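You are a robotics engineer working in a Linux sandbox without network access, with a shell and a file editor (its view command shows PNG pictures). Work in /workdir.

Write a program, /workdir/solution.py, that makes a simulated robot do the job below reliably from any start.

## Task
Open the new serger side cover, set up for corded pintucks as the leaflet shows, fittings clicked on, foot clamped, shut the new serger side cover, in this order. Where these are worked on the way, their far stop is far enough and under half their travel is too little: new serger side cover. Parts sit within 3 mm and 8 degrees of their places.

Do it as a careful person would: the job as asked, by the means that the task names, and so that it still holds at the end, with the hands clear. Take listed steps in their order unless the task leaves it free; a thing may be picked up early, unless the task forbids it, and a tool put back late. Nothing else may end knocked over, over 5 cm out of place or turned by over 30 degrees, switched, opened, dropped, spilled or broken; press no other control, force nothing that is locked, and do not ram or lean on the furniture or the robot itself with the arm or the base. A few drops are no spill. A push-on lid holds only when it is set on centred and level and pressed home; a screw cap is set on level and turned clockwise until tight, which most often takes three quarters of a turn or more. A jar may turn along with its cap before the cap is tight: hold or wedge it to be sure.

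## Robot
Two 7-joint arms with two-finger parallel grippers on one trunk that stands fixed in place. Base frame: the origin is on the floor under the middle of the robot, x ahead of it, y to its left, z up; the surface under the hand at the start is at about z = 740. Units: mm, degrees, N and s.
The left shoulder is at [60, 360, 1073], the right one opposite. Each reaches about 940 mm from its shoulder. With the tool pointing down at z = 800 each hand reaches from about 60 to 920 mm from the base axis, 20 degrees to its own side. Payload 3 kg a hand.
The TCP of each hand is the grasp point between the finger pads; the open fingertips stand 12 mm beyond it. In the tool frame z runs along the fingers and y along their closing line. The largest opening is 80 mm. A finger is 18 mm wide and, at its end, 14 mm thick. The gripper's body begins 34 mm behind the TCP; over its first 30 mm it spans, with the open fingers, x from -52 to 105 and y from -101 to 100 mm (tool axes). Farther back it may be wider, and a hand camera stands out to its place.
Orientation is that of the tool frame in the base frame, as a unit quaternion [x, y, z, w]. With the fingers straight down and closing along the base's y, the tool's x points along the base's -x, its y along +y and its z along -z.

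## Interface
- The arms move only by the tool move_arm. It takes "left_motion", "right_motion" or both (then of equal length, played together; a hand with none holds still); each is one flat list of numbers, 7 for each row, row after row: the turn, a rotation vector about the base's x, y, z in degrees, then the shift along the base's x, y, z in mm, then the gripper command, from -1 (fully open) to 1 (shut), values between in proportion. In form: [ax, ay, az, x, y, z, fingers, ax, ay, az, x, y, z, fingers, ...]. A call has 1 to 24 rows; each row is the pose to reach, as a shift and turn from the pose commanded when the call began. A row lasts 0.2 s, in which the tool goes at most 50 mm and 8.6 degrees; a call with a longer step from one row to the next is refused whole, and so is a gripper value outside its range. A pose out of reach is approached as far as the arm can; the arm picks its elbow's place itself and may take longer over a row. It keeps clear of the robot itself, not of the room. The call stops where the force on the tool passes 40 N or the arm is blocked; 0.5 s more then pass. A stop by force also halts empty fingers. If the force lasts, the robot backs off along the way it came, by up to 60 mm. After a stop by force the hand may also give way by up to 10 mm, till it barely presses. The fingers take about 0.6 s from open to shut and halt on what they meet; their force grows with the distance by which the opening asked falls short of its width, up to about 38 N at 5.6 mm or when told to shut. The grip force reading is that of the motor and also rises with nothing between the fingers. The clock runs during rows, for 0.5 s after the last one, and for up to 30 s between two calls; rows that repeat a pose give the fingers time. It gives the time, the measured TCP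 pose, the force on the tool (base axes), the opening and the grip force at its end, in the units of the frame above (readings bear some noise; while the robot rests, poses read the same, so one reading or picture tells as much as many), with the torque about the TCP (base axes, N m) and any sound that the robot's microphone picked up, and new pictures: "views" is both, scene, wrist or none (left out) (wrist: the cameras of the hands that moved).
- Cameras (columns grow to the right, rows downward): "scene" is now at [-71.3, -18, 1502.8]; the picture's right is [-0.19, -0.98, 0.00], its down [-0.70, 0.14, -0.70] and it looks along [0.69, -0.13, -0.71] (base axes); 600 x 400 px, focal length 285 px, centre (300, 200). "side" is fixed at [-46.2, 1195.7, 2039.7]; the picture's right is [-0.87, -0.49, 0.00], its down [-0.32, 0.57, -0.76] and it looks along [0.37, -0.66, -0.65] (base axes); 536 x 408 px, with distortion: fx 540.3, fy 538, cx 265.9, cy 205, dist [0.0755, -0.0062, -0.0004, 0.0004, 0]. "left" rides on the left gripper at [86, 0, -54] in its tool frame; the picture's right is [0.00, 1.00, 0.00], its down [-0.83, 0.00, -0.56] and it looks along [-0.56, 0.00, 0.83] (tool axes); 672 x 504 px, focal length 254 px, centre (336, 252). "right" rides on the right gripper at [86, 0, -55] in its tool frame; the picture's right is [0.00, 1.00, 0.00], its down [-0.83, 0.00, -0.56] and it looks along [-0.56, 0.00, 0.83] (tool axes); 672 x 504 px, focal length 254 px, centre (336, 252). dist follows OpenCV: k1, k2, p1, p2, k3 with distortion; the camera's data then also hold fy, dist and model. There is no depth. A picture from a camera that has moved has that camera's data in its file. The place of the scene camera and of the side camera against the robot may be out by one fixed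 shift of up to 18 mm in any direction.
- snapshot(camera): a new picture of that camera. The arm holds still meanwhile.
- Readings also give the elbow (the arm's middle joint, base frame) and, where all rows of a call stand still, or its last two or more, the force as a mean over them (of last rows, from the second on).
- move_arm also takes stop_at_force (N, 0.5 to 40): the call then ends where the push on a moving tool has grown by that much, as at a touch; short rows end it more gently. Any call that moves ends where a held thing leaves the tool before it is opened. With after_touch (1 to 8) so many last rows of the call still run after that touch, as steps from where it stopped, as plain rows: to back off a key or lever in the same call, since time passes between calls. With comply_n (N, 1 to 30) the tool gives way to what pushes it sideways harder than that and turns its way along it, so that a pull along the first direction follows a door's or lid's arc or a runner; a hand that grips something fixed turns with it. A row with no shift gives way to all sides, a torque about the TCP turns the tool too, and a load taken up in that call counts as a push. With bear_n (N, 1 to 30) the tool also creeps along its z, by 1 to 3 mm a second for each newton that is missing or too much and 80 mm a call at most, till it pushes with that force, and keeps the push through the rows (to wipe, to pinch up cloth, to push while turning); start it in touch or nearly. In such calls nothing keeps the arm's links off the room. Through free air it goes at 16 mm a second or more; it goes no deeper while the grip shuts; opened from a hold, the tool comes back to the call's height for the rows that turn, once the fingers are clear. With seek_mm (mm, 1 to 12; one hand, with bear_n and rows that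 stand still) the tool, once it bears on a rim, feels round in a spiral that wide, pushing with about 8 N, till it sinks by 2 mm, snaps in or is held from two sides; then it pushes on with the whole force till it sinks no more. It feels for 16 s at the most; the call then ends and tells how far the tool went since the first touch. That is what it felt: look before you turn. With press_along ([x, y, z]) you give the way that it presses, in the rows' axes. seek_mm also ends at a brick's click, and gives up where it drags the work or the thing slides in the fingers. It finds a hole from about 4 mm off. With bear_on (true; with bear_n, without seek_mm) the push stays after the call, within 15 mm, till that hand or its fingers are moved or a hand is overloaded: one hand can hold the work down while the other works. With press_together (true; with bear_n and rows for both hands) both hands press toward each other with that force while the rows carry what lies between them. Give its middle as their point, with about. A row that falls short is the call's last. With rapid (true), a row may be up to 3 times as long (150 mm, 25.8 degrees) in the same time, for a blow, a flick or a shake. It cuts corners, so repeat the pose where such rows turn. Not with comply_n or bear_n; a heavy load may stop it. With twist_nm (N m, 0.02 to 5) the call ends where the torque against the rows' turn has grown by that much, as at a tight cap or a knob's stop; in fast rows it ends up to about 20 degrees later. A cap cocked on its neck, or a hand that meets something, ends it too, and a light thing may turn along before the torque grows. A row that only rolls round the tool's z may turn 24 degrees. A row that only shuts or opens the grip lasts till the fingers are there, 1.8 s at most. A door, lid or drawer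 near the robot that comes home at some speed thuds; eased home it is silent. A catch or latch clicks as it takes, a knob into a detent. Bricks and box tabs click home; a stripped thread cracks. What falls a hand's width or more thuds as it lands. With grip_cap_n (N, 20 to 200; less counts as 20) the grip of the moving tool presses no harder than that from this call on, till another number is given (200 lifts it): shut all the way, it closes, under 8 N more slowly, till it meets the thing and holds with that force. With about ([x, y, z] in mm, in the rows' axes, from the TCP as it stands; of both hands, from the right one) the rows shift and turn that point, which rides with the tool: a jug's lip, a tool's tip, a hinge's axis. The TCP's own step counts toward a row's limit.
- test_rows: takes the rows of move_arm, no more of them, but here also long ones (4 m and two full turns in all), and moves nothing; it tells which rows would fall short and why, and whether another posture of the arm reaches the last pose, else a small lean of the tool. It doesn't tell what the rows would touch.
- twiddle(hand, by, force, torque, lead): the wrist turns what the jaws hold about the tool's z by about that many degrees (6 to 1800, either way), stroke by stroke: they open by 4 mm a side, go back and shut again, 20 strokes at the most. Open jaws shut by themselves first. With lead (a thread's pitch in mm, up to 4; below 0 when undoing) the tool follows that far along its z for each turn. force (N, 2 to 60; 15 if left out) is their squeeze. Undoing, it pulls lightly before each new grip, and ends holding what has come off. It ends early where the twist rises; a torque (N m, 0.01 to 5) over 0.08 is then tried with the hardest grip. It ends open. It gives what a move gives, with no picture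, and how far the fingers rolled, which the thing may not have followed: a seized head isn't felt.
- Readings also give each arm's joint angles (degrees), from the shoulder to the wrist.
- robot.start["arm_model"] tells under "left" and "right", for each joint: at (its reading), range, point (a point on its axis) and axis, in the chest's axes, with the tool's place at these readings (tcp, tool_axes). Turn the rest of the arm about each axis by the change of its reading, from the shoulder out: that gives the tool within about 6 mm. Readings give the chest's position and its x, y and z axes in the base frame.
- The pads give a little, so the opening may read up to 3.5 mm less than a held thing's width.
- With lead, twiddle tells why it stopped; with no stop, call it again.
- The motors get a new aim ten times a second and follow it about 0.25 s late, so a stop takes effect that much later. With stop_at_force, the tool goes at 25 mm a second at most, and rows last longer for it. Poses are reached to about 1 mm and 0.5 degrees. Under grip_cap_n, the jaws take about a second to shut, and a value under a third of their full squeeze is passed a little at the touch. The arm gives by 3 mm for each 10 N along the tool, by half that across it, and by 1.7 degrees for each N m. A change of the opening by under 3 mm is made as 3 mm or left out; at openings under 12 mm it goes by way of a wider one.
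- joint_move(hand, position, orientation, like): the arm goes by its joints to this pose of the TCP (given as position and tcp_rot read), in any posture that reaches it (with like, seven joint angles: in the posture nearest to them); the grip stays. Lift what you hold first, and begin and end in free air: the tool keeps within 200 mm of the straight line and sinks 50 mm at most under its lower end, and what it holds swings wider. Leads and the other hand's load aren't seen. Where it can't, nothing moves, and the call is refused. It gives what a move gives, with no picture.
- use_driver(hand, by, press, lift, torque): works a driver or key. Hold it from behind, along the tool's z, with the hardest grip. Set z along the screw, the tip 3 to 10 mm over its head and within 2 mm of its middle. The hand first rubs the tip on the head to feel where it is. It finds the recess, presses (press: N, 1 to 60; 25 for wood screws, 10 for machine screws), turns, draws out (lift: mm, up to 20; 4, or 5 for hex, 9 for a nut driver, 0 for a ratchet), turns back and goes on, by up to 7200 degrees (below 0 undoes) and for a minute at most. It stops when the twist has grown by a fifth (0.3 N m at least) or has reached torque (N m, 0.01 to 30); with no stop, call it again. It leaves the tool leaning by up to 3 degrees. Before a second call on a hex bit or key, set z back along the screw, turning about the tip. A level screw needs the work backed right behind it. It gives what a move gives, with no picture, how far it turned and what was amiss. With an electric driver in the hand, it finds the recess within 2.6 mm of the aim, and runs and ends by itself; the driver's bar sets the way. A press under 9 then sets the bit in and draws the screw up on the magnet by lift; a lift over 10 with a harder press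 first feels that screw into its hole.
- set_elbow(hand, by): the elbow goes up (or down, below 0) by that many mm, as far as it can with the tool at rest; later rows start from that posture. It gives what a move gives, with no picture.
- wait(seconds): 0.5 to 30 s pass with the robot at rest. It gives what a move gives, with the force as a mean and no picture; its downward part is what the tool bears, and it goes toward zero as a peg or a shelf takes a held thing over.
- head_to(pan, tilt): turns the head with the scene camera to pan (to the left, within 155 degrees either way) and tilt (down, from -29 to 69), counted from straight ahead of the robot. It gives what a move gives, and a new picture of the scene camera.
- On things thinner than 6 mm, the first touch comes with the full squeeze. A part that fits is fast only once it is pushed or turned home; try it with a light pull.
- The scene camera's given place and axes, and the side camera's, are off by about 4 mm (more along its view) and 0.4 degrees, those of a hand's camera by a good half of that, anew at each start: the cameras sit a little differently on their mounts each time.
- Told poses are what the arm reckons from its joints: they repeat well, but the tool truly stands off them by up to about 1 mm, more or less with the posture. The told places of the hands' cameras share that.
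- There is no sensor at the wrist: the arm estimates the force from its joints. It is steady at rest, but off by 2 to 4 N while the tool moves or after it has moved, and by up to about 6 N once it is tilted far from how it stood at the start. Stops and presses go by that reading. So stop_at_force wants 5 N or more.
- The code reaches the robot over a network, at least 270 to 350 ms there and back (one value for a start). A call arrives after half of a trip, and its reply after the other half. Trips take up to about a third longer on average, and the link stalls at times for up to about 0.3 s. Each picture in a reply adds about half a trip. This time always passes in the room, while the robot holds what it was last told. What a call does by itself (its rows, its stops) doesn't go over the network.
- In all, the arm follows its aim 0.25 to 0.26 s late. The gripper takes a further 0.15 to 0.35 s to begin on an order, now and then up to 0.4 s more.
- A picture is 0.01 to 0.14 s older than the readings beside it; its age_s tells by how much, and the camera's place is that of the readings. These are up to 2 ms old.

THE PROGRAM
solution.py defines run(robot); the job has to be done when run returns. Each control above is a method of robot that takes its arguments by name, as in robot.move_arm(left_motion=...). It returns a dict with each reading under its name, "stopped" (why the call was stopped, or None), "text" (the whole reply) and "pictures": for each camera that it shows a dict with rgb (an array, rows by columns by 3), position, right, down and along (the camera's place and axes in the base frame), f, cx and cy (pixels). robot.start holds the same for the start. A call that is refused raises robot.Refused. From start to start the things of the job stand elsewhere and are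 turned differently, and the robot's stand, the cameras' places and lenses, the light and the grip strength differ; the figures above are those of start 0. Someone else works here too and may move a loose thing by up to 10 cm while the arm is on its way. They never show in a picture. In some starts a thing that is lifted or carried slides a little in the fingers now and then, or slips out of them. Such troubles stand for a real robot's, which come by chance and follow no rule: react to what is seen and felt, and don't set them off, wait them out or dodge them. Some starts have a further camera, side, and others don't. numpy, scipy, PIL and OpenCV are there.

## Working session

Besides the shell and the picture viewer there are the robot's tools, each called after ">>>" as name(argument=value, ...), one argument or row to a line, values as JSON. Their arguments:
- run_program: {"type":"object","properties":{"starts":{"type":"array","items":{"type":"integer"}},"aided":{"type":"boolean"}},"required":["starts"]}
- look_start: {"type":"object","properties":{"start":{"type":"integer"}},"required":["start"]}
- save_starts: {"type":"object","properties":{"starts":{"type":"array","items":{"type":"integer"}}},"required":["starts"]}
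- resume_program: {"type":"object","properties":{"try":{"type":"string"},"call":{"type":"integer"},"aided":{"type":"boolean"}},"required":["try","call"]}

Start 0 reads:
time: 0.0
left_position: [541.8, 183.6, 1224.9]
left_tcp_rot: [0.0, 1.0, 0.0, 0.0]
left_contact_force: [0.0, 0.0, 0.0]
left_moment: [0.0, 0.0, 0.0]
left_finger_gap: 80.2
left_grip_force: 0.0
left_joint angles: [13.1, -8.7, 6.5, 105.8, 1.0, 82.8, 19.3]
left_elbow: [89.8, 342.8, 1398.0]
right_position: [549.1, -337.6, 1184.0]
right_tcp_rot: [0.0, 1.0, -0.002, -0.001]
right_contact_force: [0.0, 0.0, 0.0]
right_moment: [0.0, 0.0, 0.0]
right_finger_gap: 80.2
right_grip_force: 0.1
right_joint angles: [2.7, -13.1, -0.1, 116.4, -0.2, 76.7, 2.7]
right_elbow: [69.1, -360.1, 1399.0]
chest position: [0.1, 0.1, 1073.1]
chest axes: [[1.0, 0.0, 0.0], [0.0, 1.0, 0.0], [0.0, 0.0, 1.0]]
head pan, tilt: [-11.0, 45.4]
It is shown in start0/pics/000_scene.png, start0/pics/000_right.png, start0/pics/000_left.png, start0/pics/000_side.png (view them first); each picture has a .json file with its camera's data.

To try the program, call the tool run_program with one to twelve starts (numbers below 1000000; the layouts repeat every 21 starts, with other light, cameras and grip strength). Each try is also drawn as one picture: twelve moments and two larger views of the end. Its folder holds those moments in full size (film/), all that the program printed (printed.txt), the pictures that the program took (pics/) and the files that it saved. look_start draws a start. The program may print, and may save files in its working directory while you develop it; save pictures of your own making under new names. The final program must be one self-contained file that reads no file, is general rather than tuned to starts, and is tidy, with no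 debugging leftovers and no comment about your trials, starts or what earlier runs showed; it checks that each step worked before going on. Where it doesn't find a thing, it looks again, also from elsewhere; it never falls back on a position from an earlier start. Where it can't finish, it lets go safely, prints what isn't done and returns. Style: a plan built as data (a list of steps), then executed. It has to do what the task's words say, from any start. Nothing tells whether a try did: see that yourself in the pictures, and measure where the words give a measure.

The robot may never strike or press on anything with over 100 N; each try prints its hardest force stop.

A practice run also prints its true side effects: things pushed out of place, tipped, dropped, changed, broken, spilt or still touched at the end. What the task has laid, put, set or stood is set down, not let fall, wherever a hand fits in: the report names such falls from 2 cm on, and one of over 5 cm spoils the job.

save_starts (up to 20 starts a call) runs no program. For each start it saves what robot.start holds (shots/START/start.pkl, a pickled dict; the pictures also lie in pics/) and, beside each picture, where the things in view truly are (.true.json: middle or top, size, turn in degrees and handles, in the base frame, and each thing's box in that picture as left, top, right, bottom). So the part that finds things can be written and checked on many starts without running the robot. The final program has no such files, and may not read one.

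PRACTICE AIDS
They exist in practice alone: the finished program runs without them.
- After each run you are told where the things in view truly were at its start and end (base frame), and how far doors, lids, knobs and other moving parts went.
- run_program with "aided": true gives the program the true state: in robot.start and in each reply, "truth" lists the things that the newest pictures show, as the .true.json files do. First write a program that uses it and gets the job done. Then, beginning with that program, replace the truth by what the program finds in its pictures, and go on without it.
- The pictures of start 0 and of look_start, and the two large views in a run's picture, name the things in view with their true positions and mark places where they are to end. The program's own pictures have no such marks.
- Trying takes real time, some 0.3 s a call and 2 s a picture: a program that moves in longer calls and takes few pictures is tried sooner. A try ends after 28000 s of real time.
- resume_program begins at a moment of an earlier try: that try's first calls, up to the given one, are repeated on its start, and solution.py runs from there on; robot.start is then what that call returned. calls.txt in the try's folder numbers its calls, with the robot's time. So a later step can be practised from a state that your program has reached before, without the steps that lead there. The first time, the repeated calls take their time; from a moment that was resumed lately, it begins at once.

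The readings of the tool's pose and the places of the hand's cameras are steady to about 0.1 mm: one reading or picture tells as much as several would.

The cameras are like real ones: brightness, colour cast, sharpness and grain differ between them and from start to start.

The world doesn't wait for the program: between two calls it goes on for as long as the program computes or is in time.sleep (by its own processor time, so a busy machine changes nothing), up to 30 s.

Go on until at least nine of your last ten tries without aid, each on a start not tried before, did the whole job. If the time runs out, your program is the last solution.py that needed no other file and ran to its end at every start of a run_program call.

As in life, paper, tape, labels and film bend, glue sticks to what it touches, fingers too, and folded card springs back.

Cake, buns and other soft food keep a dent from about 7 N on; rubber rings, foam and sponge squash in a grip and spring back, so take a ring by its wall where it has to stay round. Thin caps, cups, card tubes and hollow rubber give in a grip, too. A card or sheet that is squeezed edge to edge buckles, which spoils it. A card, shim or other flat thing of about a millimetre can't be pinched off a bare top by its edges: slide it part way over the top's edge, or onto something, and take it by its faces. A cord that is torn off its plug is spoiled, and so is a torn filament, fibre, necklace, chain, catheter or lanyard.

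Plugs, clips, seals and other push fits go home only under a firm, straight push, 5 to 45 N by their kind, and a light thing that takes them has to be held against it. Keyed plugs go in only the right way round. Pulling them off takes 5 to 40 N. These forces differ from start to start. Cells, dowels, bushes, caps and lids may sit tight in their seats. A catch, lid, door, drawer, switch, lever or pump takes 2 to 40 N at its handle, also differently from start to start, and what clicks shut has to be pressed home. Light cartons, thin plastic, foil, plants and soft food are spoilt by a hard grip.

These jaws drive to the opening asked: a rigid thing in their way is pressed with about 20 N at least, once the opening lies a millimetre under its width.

```bash
cd /workdir; ls -laR . | head -50; cat start0/pics/*.json; nproc; free -g; python3 -c "import cv2, numpy, scipy; print(cv2.__version__, numpy.__version__, scipy.__version__)"
```

```text
.:
total 16
drwxr-xr-x  4 agent agent 4096 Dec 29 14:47 .
drwxr-xr-x 22 root  root  4096 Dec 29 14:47 ..
drwxr-xr-x  2 agent agent 4096 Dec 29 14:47 pics
drwxr-xr-x  3 agent agent 4096 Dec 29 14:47 start0

./pics:
total 8
drwxr-xr-x 2 agent agent 4096 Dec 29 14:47 .
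drwxr-xr-x 4 agent agent 4096 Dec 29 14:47 ..

./start0:
total 12
drwxr-xr-x 3 agent agent 4096 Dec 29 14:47 .
drwxr-xr-x 4 agent agent 4096 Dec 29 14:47 ..
drwxr-xr-x 2 agent agent 4096 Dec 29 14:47 pics

./start0/pics:
total 1580
drwxr-xr-x 2 agent agent   4096 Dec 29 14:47 .
drwxr-xr-x 3 agent agent   4096 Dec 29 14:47 ..
-rw-r--r-- 1 agent agent    195 Jan  1  1970 000_left.json
-rw-r--r-- 1 agent agent 418837 Jan  1  1970 000_left.png
-rw-r--r-- 1 agent agent    196 Jan  1  1970 000_right.json
-rw-r--r-- 1 agent agent 433420 Jan  1  1970 000_right.png
-rw-r--r-- 1 agent agent    197 Jan  1  1970 000_scene.json
-rw-r--r-- 1 agent agent 374384 Jan  1  1970 000_scene.png
-rw-r--r-- 1 agent agent    277 Jan  1  1970 000_side.json
-rw-r--r-- 1 agent agent 356754 Jan  1  1970 000_side.png
{"position": [457.4, 184.0, 1278.8], "right": [-0.0002, 1.0, -0.0008], "down": [0.8262, 0.0005, 0.5633], "along": [0.5633, -0.0005, -0.8263], "f": 253.8, "cx": 336.0, "cy": 252.0, "age_s": 0.035}{"position": [463.9, -338.3, 1238.3], "right": [-0.0001, 1.0, -0.0038], "down": [0.8272, 0.0021, 0.5619], "along": [0.5619, -0.0032, -0.8272], "f": 253.8, "cx": 336.0, "cy": 252.0, "age_s": 0.046}{"position": [-71.3, -18.0, 1502.8], "right": [-0.1905, -0.9817, 0.0], "down": [-0.6991, 0.1356, -0.7021], "along": [0.6892, -0.1337, -0.7121], "f": 284.6, "cx": 300.0, "cy": 200.0, "age_s": 0.025}{"position": [-46.2, 1195.7, 2039.7], "right": [-0.8699, -0.4933, 0.0], "down": [-0.3207, 0.5656, -0.7598], "along": [0.3748, -0.6609, -0.6502], "f": 540.3, "cx": 265.9, "cy": 205.0, "fy": 538.0, "dist": [0.0755, -0.0062, -0.0004, 0.0004, 0], "model": "radial", "age_s": 0.018}2
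               total        used        free      shared  buff/cache   available
Mem:               3           0           3           0           0           3
Swap:              0           0           0
4.12.0 2.3.5 1.16.1
```

View /workdir/start0/pics/000_scene.png

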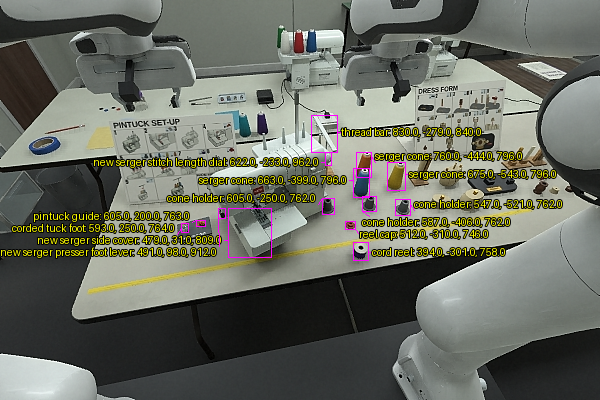

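View /workdir/start0/pics/000_right.png

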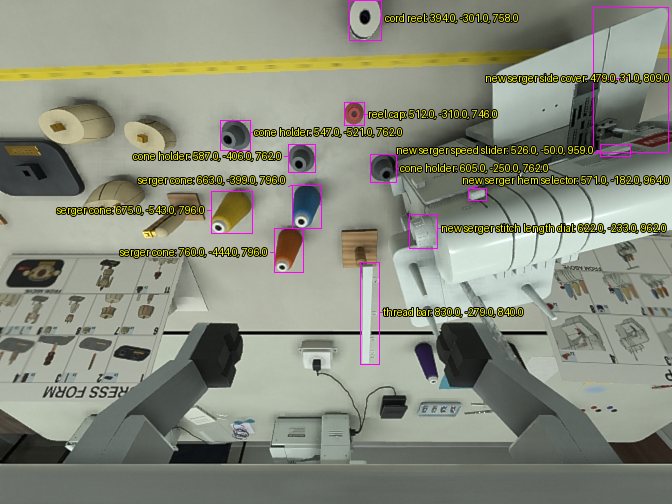

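View /workdir/start0/pics/000_left.png

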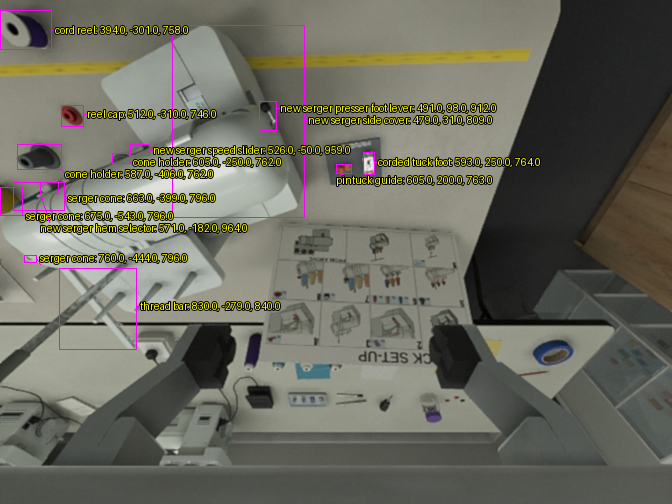

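View /workdir/start0/pics/000_side.png

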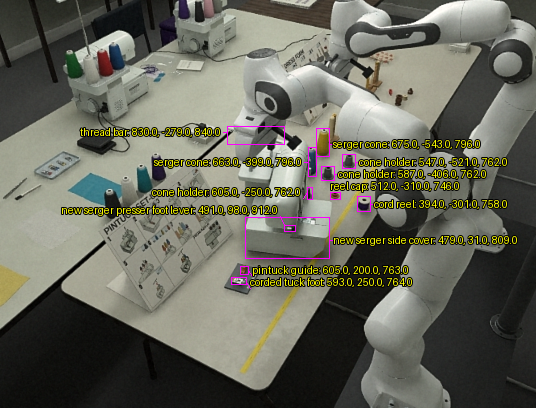

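>>> save_starts(
  starts=[0,1,2,3,4,5,6,7,8,9,10,11,12,13,14,15,16,17,18,19],
)

```text
shots/0: start.pkl, pics/000_scene.true.json, pics/000_right.true.json, pics/000_left.true.json, pics/000_side.true.json
shots/1: start.pkl, pics/000_scene.true.json, pics/000_right.true.json, pics/000_left.true.json, pics/000_side.true.json
shots/2: start.pkl, pics/000_scene.true.json, pics/000_right.true.json, pics/000_left.true.json, pics/000_side.true.json
shots/3: start.pkl, pics/000_scene.true.json, pics/000_right.true.json, pics/000_left.true.json, pics/000_side.true.json
shots/4: start.pkl, pics/000_scene.true.json, pics/000_right.true.json, pics/000_left.true.json, pics/000_side.true.json
shots/5: start.pkl, pics/000_scene.true.json, pics/000_right.true.json, pics/000_left.true.json, pics/000_side.true.json
shots/6: start.pkl, pics/000_scene.true.json, pics/000_right.true.json, pics/000_left.true.json, pics/000_side.true.json
shots/7: start.pkl, pics/000_scene.true.json, pics/000_right.true.json, pics/000_left.true.json, pics/000_side.true.json
shots/8: start.pkl, pics/000_scene.true.json, pics/000_right.true.json, pics/000_left.true.json, pics/000_side.true.json
shots/9: start.pkl, pics/000_scene.true.json, pics/000_right.true.json, pics/000_left.true.json, pics/000_side.true.json
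shots/10: start.pkl, pics/000_scene.true.json, pics/000_right.true.json, pics/000_left.true.json, pics/000_side.true.json
shots/11: start.pkl, pics/000_scene.true.json, pics/000_right.true.json, pics/000_left.true.json, pics/000_side.true.json
shots/12: start.pkl, pics/000_scene.true.json, pics/000_right.true.json, pics/000_left.true.json, pics/000_side.true.json
shots/13: start.pkl, pics/000_scene.true.json, pics/000_right.true.json, pics/000_left.true.json, pics/000_side.true.json
shots/14: start.pkl, pics/000_scene.true.json, pics/000_right.true.json, pics/000_left.true.json, pics/000_side.true.json
shots/15: start.pkl, pics/000_scene.true.json, pics/000_right.true.json, pics/000_left.true.json, pics/000_side.true.json
shots/16: start.pkl, pics/000_scene.true.json, pics/000_right.true.json, pics/000_left.true.json, pics/000_side.true.json
shots/17: start.pkl, pics/000_scene.true.json, pics/000_right.true.json, pics/000_left.true.json, pics/000_side.true.json
shots/18: start.pkl, pics/000_scene.true.json, pics/000_right.true.json, pics/000_left.true.json, pics/000_side.true.json
shots/19: start.pkl, pics/000_scene.true.json, pics/000_right.true.json, pics/000_left.true.json, pics/000_side.true.json
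```

>>> save_starts(
  starts=[20],
)

```text
shots/20: start.pkl, pics/000_scene.true.json, pics/000_right.true.json, pics/000_left.true.json, pics/000_side.true.json
```

```bash
cd /workdir; ls -la shots/0 shots/0/pics; cat shots/0/pics/000_scene.true.json; echo; cat shots/0/pics/000_left.true.json; echo; python3 -c "
import pickle
d=pickle.load(open('shots/0/start.pkl','rb'))
for k,v in d.items():
    if k=='pictures':
        for c,p in v.items(): print(c,{a:(b if a!='rgb' else b.shape) for a,b in p.items()})
    else: print(k,':',v)
"
```

```text
shots/0:
total 3348
drwxr-xr-x  3 agent agent    4096 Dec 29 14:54 .
drwxr-xr-x 23 agent agent    4096 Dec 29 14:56 ..
drwxr-xr-x  2 agent agent    4096 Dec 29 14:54 pics
-rw-r--r--  1 agent agent 3413387 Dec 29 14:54 start.pkl

shots/0/pics:
total 1540
drwxr-xr-x 2 agent agent   4096 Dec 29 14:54 .
drwxr-xr-x 3 agent agent   4096 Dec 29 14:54 ..
-rw-r--r-- 1 agent agent    195 Jan  1  1970 000_left.json
-rw-r--r-- 1 agent agent 401062 Jan  1  1970 000_left.png
-rw-r--r-- 1 agent agent   3043 Jan  1  1970 000_left.true.json
-rw-r--r-- 1 agent agent    196 Jan  1  1970 000_right.json
-rw-r--r-- 1 agent agent 419691 Jan  1  1970 000_right.png
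-rw-r--r-- 1 agent agent   3029 Jan  1  1970 000_right.true.json
-rw-r--r-- 1 agent agent    197 Jan  1  1970 000_scene.json
-rw-r--r-- 1 agent agent 358721 Jan  1  1970 000_scene.png
-rw-r--r-- 1 agent agent   3063 Jan  1  1970 000_scene.true.json
-rw-r--r-- 1 agent agent    277 Jan  1  1970 000_side.json
-rw-r--r-- 1 agent agent 348569 Jan  1  1970 000_side.png
-rw-r--r-- 1 agent agent   3005 Jan  1  1970 000_side.true.json
{"time_s": 0.0, "things": [{"name": "new serger side cover", "centre": [479.0, 31.0, 809.0], "handles": [[487.0, 66.0, 841.0]], "moves": "turns", "axis": [-0.94, -0.34, 0.0], "pivot": [518.0, 70.0, 758.0], "now": -0.0, "shut_open": [0.0, 55.0], "box": [228, 208, 271, 257]}, {"name": "corded tuck foot", "centre": [593.0, 250.0, 764.0], "size": [19.0, 42.0, 8.0], "yaw": -81.0, "tilt": 0, "foot_top_z": [760.0, 768.0], "box": [181, 223, 188, 232]}, {"name": "cone holder", "centre": [605.0, -250.0, 762.0], "size": [50.0, 50.0, 44.0], "yaw": -110.0, "tilt": 0, "foot_top_z": [740.0, 784.0], "box": [322, 198, 334, 214]}, {"name": "serger cone", "centre": [760.0, -444.0, 796.0], "size": [55.0, 55.0, 112.0], "yaw": -95.0, "tilt": 0, "foot_top_z": [740.0, 852.0], "box": [356, 152, 371, 177]}, {"name": "cone holder", "centre": [587.0, -406.0, 762.0], "size": [50.0, 50.0, 44.0], "yaw": -95.0, "tilt": 0, "foot_top_z": [740.0, 784.0], "box": [362, 196, 376, 211]}, {"name": "serger cone", "centre": [675.0, -543.0, 796.0], "size": [55.0, 55.0, 112.0], "yaw": -88.0, "tilt": 0, "foot_top_z": [740.0, 852.0], "box": [387, 162, 405, 190]}, {"name": "cone holder", "centre": [547.0, -521.0, 762.0], "size": [50.0, 50.0, 44.0], "yaw": -95.0, "tilt": 0, "foot_top_z": [740.0, 784.0], "box": [395, 199, 410, 215]}, {"name": "serger cone", "centre": [663.0, -399.0, 796.0], "size":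 [55.0, 55.0, 112.0], "yaw": -106.0, "tilt": 0, "foot_top_z": [740.0, 852.0], "box": [353, 168, 369, 197]}, {"name": "cord reel", "centre": [394.0, -301.0, 758.0], "size": [42.0, 42.0, 36.0], "yaw": -106.0, "tilt": 0, "foot_top_z": [740.0, 776.0], "box": [353, 242, 368, 260]}, {"name": "pintuck guide", "centre": [605.0, 200.0, 763.0], "size": [30.0, 12.0, 15.0], "yaw": -81.0, "tilt": 0, "foot_top_z": [756.0, 771.0], "box": [196, 220, 205, 226]}, {"name": "reel cap", "centre": [512.0, -310.0, 746.0], "size": [34.0, 34.0, 12.0], "yaw": -103.0, "tilt": 0, "foot_top_z": [740.0, 752.0], "box": [345, 221, 355, 229]}, {"name": "thread bar", "centre": [830.0, -279.0, 840.0], "size": [260.0, 27.0, 176.0], "yaw": -177.0, "tilt": 1, "foot_top_z": [750.0, 929.0], "box": [311, 115, 337, 152]}, {"name": "new serger stitch length dial", "centre": [622.0, -233.0, 962.0], "handles": [[623.0, -237.0, 962.0]], "moves": "turns", "axis": [-0.34, 0.94, 0.0], "pivot": [618.0, -222.0, 962.0], "now": 90.0, "shut_open": [0.0, 180.0], "box": [325, 152, 331, 165]}, {"name": "new serger hem selector", "centre": [571.0, -182.0, 964.0], "handles": [[570.0, -182.0, 964.0]], "moves": "slides", "axis": [0.0, 0.0, 1.0], "now": -0.0, "shut_open": [0.0, 14.0]}, {"name": "new serger presser foot lever", "centre": [491.0, 98.0, 912.0], "handles": [[484.0, 96.0, 911.0]], "moves": "turns", "axis": [0.34, -0.94, 0.0], "pivot": [506.0, 104.0, 912.0], "now": 0.0, "shut_open": [0.0, 50.0], "box": [218, 208, 225, 218]}, {"name": "new serger speed slider", "centre": [526.0, -50.0, 959.0], "handles": [[525.0, -50.0, 959.0]], "moves": "slides", "axis": [0.34, -0.94, 0.0], "now": 0.0, "shut_open": [0.0, 20.0]}]}
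{"time_s": 0.0, "things": [{"name": "new serger side cover", "centre": [479.0, 31.0, 809.0], "handles": [[487.0, 66.0, 841.0]], "moves": "turns", "axis": [-0.94, -0.34, 0.0], "pivot": [518.0, 70.0, 758.0], "now": -0.0, "shut_open": [0.0, 55.0], "box": [172, 25, 304, 217]}, {"name": "corded tuck foot", "centre": [593.0, 250.0, 764.0], "size": [19.0, 42.0, 8.0], "yaw": -81.0, "tilt": 0, "foot_top_z": [760.0, 768.0], "box": [363, 152, 374, 174]}, {"name": "cone holder", "centre": [605.0, -250.0, 762.0], "size": [50.0, 50.0, 44.0], "yaw": -110.0, "tilt": 0, "foot_top_z": [740.0, 784.0], "box": [112, 153, 129, 163]}, {"name": "serger cone", "centre": [760.0, -444.0, 796.0], "size": [55.0, 55.0, 112.0], "yaw": -95.0, "tilt": 0, "foot_top_z": [740.0, 852.0], "box": [24, 255, 36, 262]}, {"name": "cone holder", "centre": [587.0, -406.0, 762.0], "size": [50.0, 50.0, 44.0], "yaw": -95.0, "tilt": 0, "foot_top_z": [740.0, 784.0], "box": [17, 144, 61, 169]}, {"name": "serger cone", "centre": [675.0, -543.0, 796.0], "size": [55.0, 55.0, 112.0], "yaw": -88.0, "tilt": 0, "foot_top_z": [740.0, 852.0], "box": [0, 187, 22, 215]}, {"name": "cone holder", "centre": [547.0, -521.0, 762.0], "size": [50.0, 50.0, 44.0], "yaw": -95.0, "tilt": 0, "foot_top_z": [740.0, 784.0]}, {"name": "serger cone", "centre": [663.0, -399.0, 796.0], "size": [55.0, 55.0, 112.0], "yaw": -106.0, "tilt": 0, "foot_top_z": [740.0, 852.0], "box": [13, 182, 64, 210]}, {"name": "cord reel", "centre": [394.0, -301.0, 758.0], "size": [42.0, 42.0, 36.0], "yaw": -106.0, "tilt": 0, "foot_top_z": [740.0, 776.0], "box": [0, 10, 51, 49]}, {"name": "pintuck guide", "centre": [605.0, 200.0, 763.0], "size": [30.0, 12.0, 15.0], "yaw": -81.0, "tilt": 0, "foot_top_z": [756.0, 771.0], "box": [336, 164, 351, 173]}, {"name": "reel cap", "centre":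 [512.0, -310.0, 746.0], "size": [34.0, 34.0, 12.0], "yaw": -103.0, "tilt": 0, "foot_top_z": [740.0, 752.0], "box": [61, 105, 83, 126]}, {"name": "thread bar", "centre": [830.0, -279.0, 840.0], "size": [260.0, 27.0, 176.0], "yaw": -177.0, "tilt": 1, "foot_top_z": [750.0, 929.0], "box": [59, 268, 136, 349]}, {"name": "new serger stitch length dial", "centre": [622.0, -233.0, 962.0], "handles": [[623.0, -237.0, 962.0]], "moves": "turns", "axis": [-0.34, 0.94, 0.0], "pivot": [618.0, -222.0, 962.0], "now": 90.0, "shut_open": [0.0, 180.0]}, {"name": "new serger hem selector", "centre": [571.0, -182.0, 964.0], "handles": [[570.0, -182.0, 964.0]], "moves": "slides", "axis": [0.0, 0.0, 1.0], "now": -0.0, "shut_open": [0.0, 14.0], "box": [40, 182, 58, 193]}, {"name": "new serger presser foot lever", "centre": [491.0, 98.0, 912.0], "handles": [[484.0, 96.0, 911.0]], "moves": "turns", "axis": [0.34, -0.94, 0.0], "pivot": [506.0, 104.0, 912.0], "now": 0.0, "shut_open": [0.0, 50.0], "box": [259, 101, 276, 130]}, {"name": "new serger speed slider", "centre": [526.0, -50.0, 959.0], "handles": [[525.0, -50.0, 959.0]], "moves": "slides", "axis": [0.34, -0.94, 0.0], "now": 0.0, "shut_open": [0.0, 20.0], "box": [130, 144, 149, 155]}]}
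stopped : None
text : time: 0.0
left_position: [541.8, 183.6, 1224.9]
left_tcp_rot: [0.0, 1.0, 0.0, 0.0]
left_contact_force: [0.0, 0.0, 0.0]
left_moment: [0.0, 0.0, 0.0]
left_finger_gap: 80.2
left_grip_force: 0.0
left_joint angles: [13.1, -8.7, 6.5, 105.8, 1.0, 82.8, 19.3]
left_elbow: [89.8, 342.8, 1398.0]
right_position: [549.1, -337.6, 1184.0]
right_tcp_rot: [0.0, 1.0, -0.002, -0.001]
right_contact_force: [0.0, 0.0, 0.0]
right_moment: [0.0, 0.0, 0.0]
right_finger_gap: 80.2
right_grip_force: 0.1
right_joint angles: [2.7, -13.1, -0.1, 116.4, -0.2, 76.7, 2.7]
right_elbow: [69.1, -360.1, 1399.0]
chest position: [0.1, 0.1, 1073.1]
chest axes: [[1.0, 0.0, 0.0], [0.0, 1.0, 0.0], [0.0, 0.0, 1.0]]
head pan, tilt: [-11.0, 45.4]
time : 0.0
left_position : [541.8, 183.6, 1224.9]
left_tcp_rot : [0.0, 1.0, 0.0, 0.0]
left_contact_force : [0.0, 0.0, 0.0]
left_moment : [0.0, 0.0, 0.0]
left_finger_gap : 80.2
left_grip_force : 0.0
left_joint angles : [13.1, -8.7, 6.5, 105.8, 1.0, 82.8, 19.3]
left_elbow : [89.8, 342.8, 1398.0]
right_position : [549.1, -337.6, 1184.0]
right_tcp_rot : [0.0, 1.0, -0.002, -0.001]
right_contact_force : [0.0, 0.0, 0.0]
right_moment : [0.0, 0.0, 0.0]
right_finger_gap : 80.2
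right_grip_force : 0.1
right_joint angles : [2.7, -13.1, -0.1, 116.4, -0.2, 76.7, 2.7]
right_elbow : [69.1, -360.1, 1399.0]
chest position : [0.1, 0.1, 1073.1]
chest axes : [[1.0, 0.0, 0.0], [0.0, 1.0, 0.0], [0.0, 0.0, 1.0]]
head pan, tilt : [-11.0, 45.4]
scene {'position': array([ -71.3,  -18. , 1502.8]), 'right': array([-0.1905, -0.9817,  0.    ]), 'down': array([-0.6991,  0.1356, -0.7021]), 'along': array([ 0.6892, -0.1337, -0.7121]), 'f': 284.6, 'cx': 300.0, 'cy': 200.0, 'age_s': 0.025, 'rgb': (400, 600, 3)}
right {'position': array([ 463.9, -338.3, 1238.3]), 'right': array([-1.0e-04,  1.0e+00, -3.8e-03]), 'down': array([0.8272, 0.0021, 0.5619]), 'along': array([ 0.5619, -0.0032, -0.8272]), 'f': 253.8, 'cx': 336.0, 'cy': 252.0, 'age_s': 0.046, 'rgb': (504, 672, 3)}
left {'position': array([ 457.4,  184. , 1278.8]), 'right': array([-2.e-04,  1.e+00, -8.e-04]), 'down': array([8.262e-01, 5.000e-04, 5.633e-01]), 'along': array([ 5.633e-01, -5.000e-04, -8.263e-01]), 'f': 253.8, 'cx': 336.0, 'cy': 252.0, 'age_s': 0.035, 'rgb': (504, 672, 3)}
side {'position': array([ -46.2, 1195.7, 2039.7]), 'right': array([-0.8699, -0.4933,  0.    ]), 'down': array([-0.3207,  0.5656, -0.7598]), 'along': array([ 0.3748, -0.6609, -0.6502]), 'f': 540.3, 'cx': 265.9, 'cy': 205.0, 'fy': 538.0, 'dist': array([ 0.0755, -0.0062, -0.0004,  0.0004,  0.    ]), 'model': 'radial', 'age_s': 0.018, 'rgb': (408, 536, 3)}
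arm_model : {'left': {'at': [13.06, -8.74, 6.46, 105.83, 0.99, 82.84, 19.33], 'range': [[-164.0, 164.0], [-99.0, 99.0], [-164.0, 164.0], [6.0, 174.0], [-164.0, 164.0], [-33.0, 179.0], [-209.0, 119.0]], 'point': [[60.0, 360.0, 0.0], [60.0, 360.0, 0.0], [13.2, 370.9, 312.3], [90.0, 343.5, 324.8], [458.8, 212.6, 358.9], [458.8, 212.6, 358.9], [541.9, 183.5, 252.0]], 'axis': [[0.0, 0.0, -1.0], [0.226, 0.9741, 0.0], [0.1481, -0.0344, -0.9884], [0.333, 0.9428, 0.0171], [-0.9363, 0.3284, 0.1242], [0.331, 0.9436, 0.0], [-0.0003, 0.0001, 1.0]], 'slides': [False, False, False, False, False, False, False], 'tcp': [541.9, 183.5, 152.0], 'tool_axes': [[-1.0, -0.0001, -0.0003], [-0.0001, 1.0, -0.0001], [0.0003, -0.0001, -1.0]]}, 'right': {'at': [2.73, -13.05, -0.05, 116.41, -0.21, 76.73, 2.72], 'range': [[-164.0, 164.0], [-99.0, 99.0], [-164.0, 164.0], [6.0, 174.0], [-164.0, 164.0], [-33.0, 179.0], [-209.0, 119.0]], 'point': [[60.0, -360.0, 0.0], [60.0, -360.0, 0.0], [-11.3, -363.4, 307.8], [69.0, -359.6, 326.5], [461.2, -341.3, 318.0], [461.2, -341.3, 318.0], [549.0, -337.5, 210.9]], 'axis': [[0.0, 0.0, 1.0], [-0.0476, 0.9989, 0.0], [-0.2256, -0.0107, 0.9742], [-0.0467, 0.9989, 0.0002], [0.9719, 0.0455, -0.2311], [-0.0475, 0.9989, -0.0033], [-0.0013, -0.0033, -1.0]], 'slides': [False, False, False, False, False, False, False], 'tcp': [548.9, -337.8, 110.9], 'tool_axes': [[-1.0, 0.0, 0.0013], [0.0, 1.0, -0.0033], [-0.0013, -0.0033, -1.0]]}}
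```

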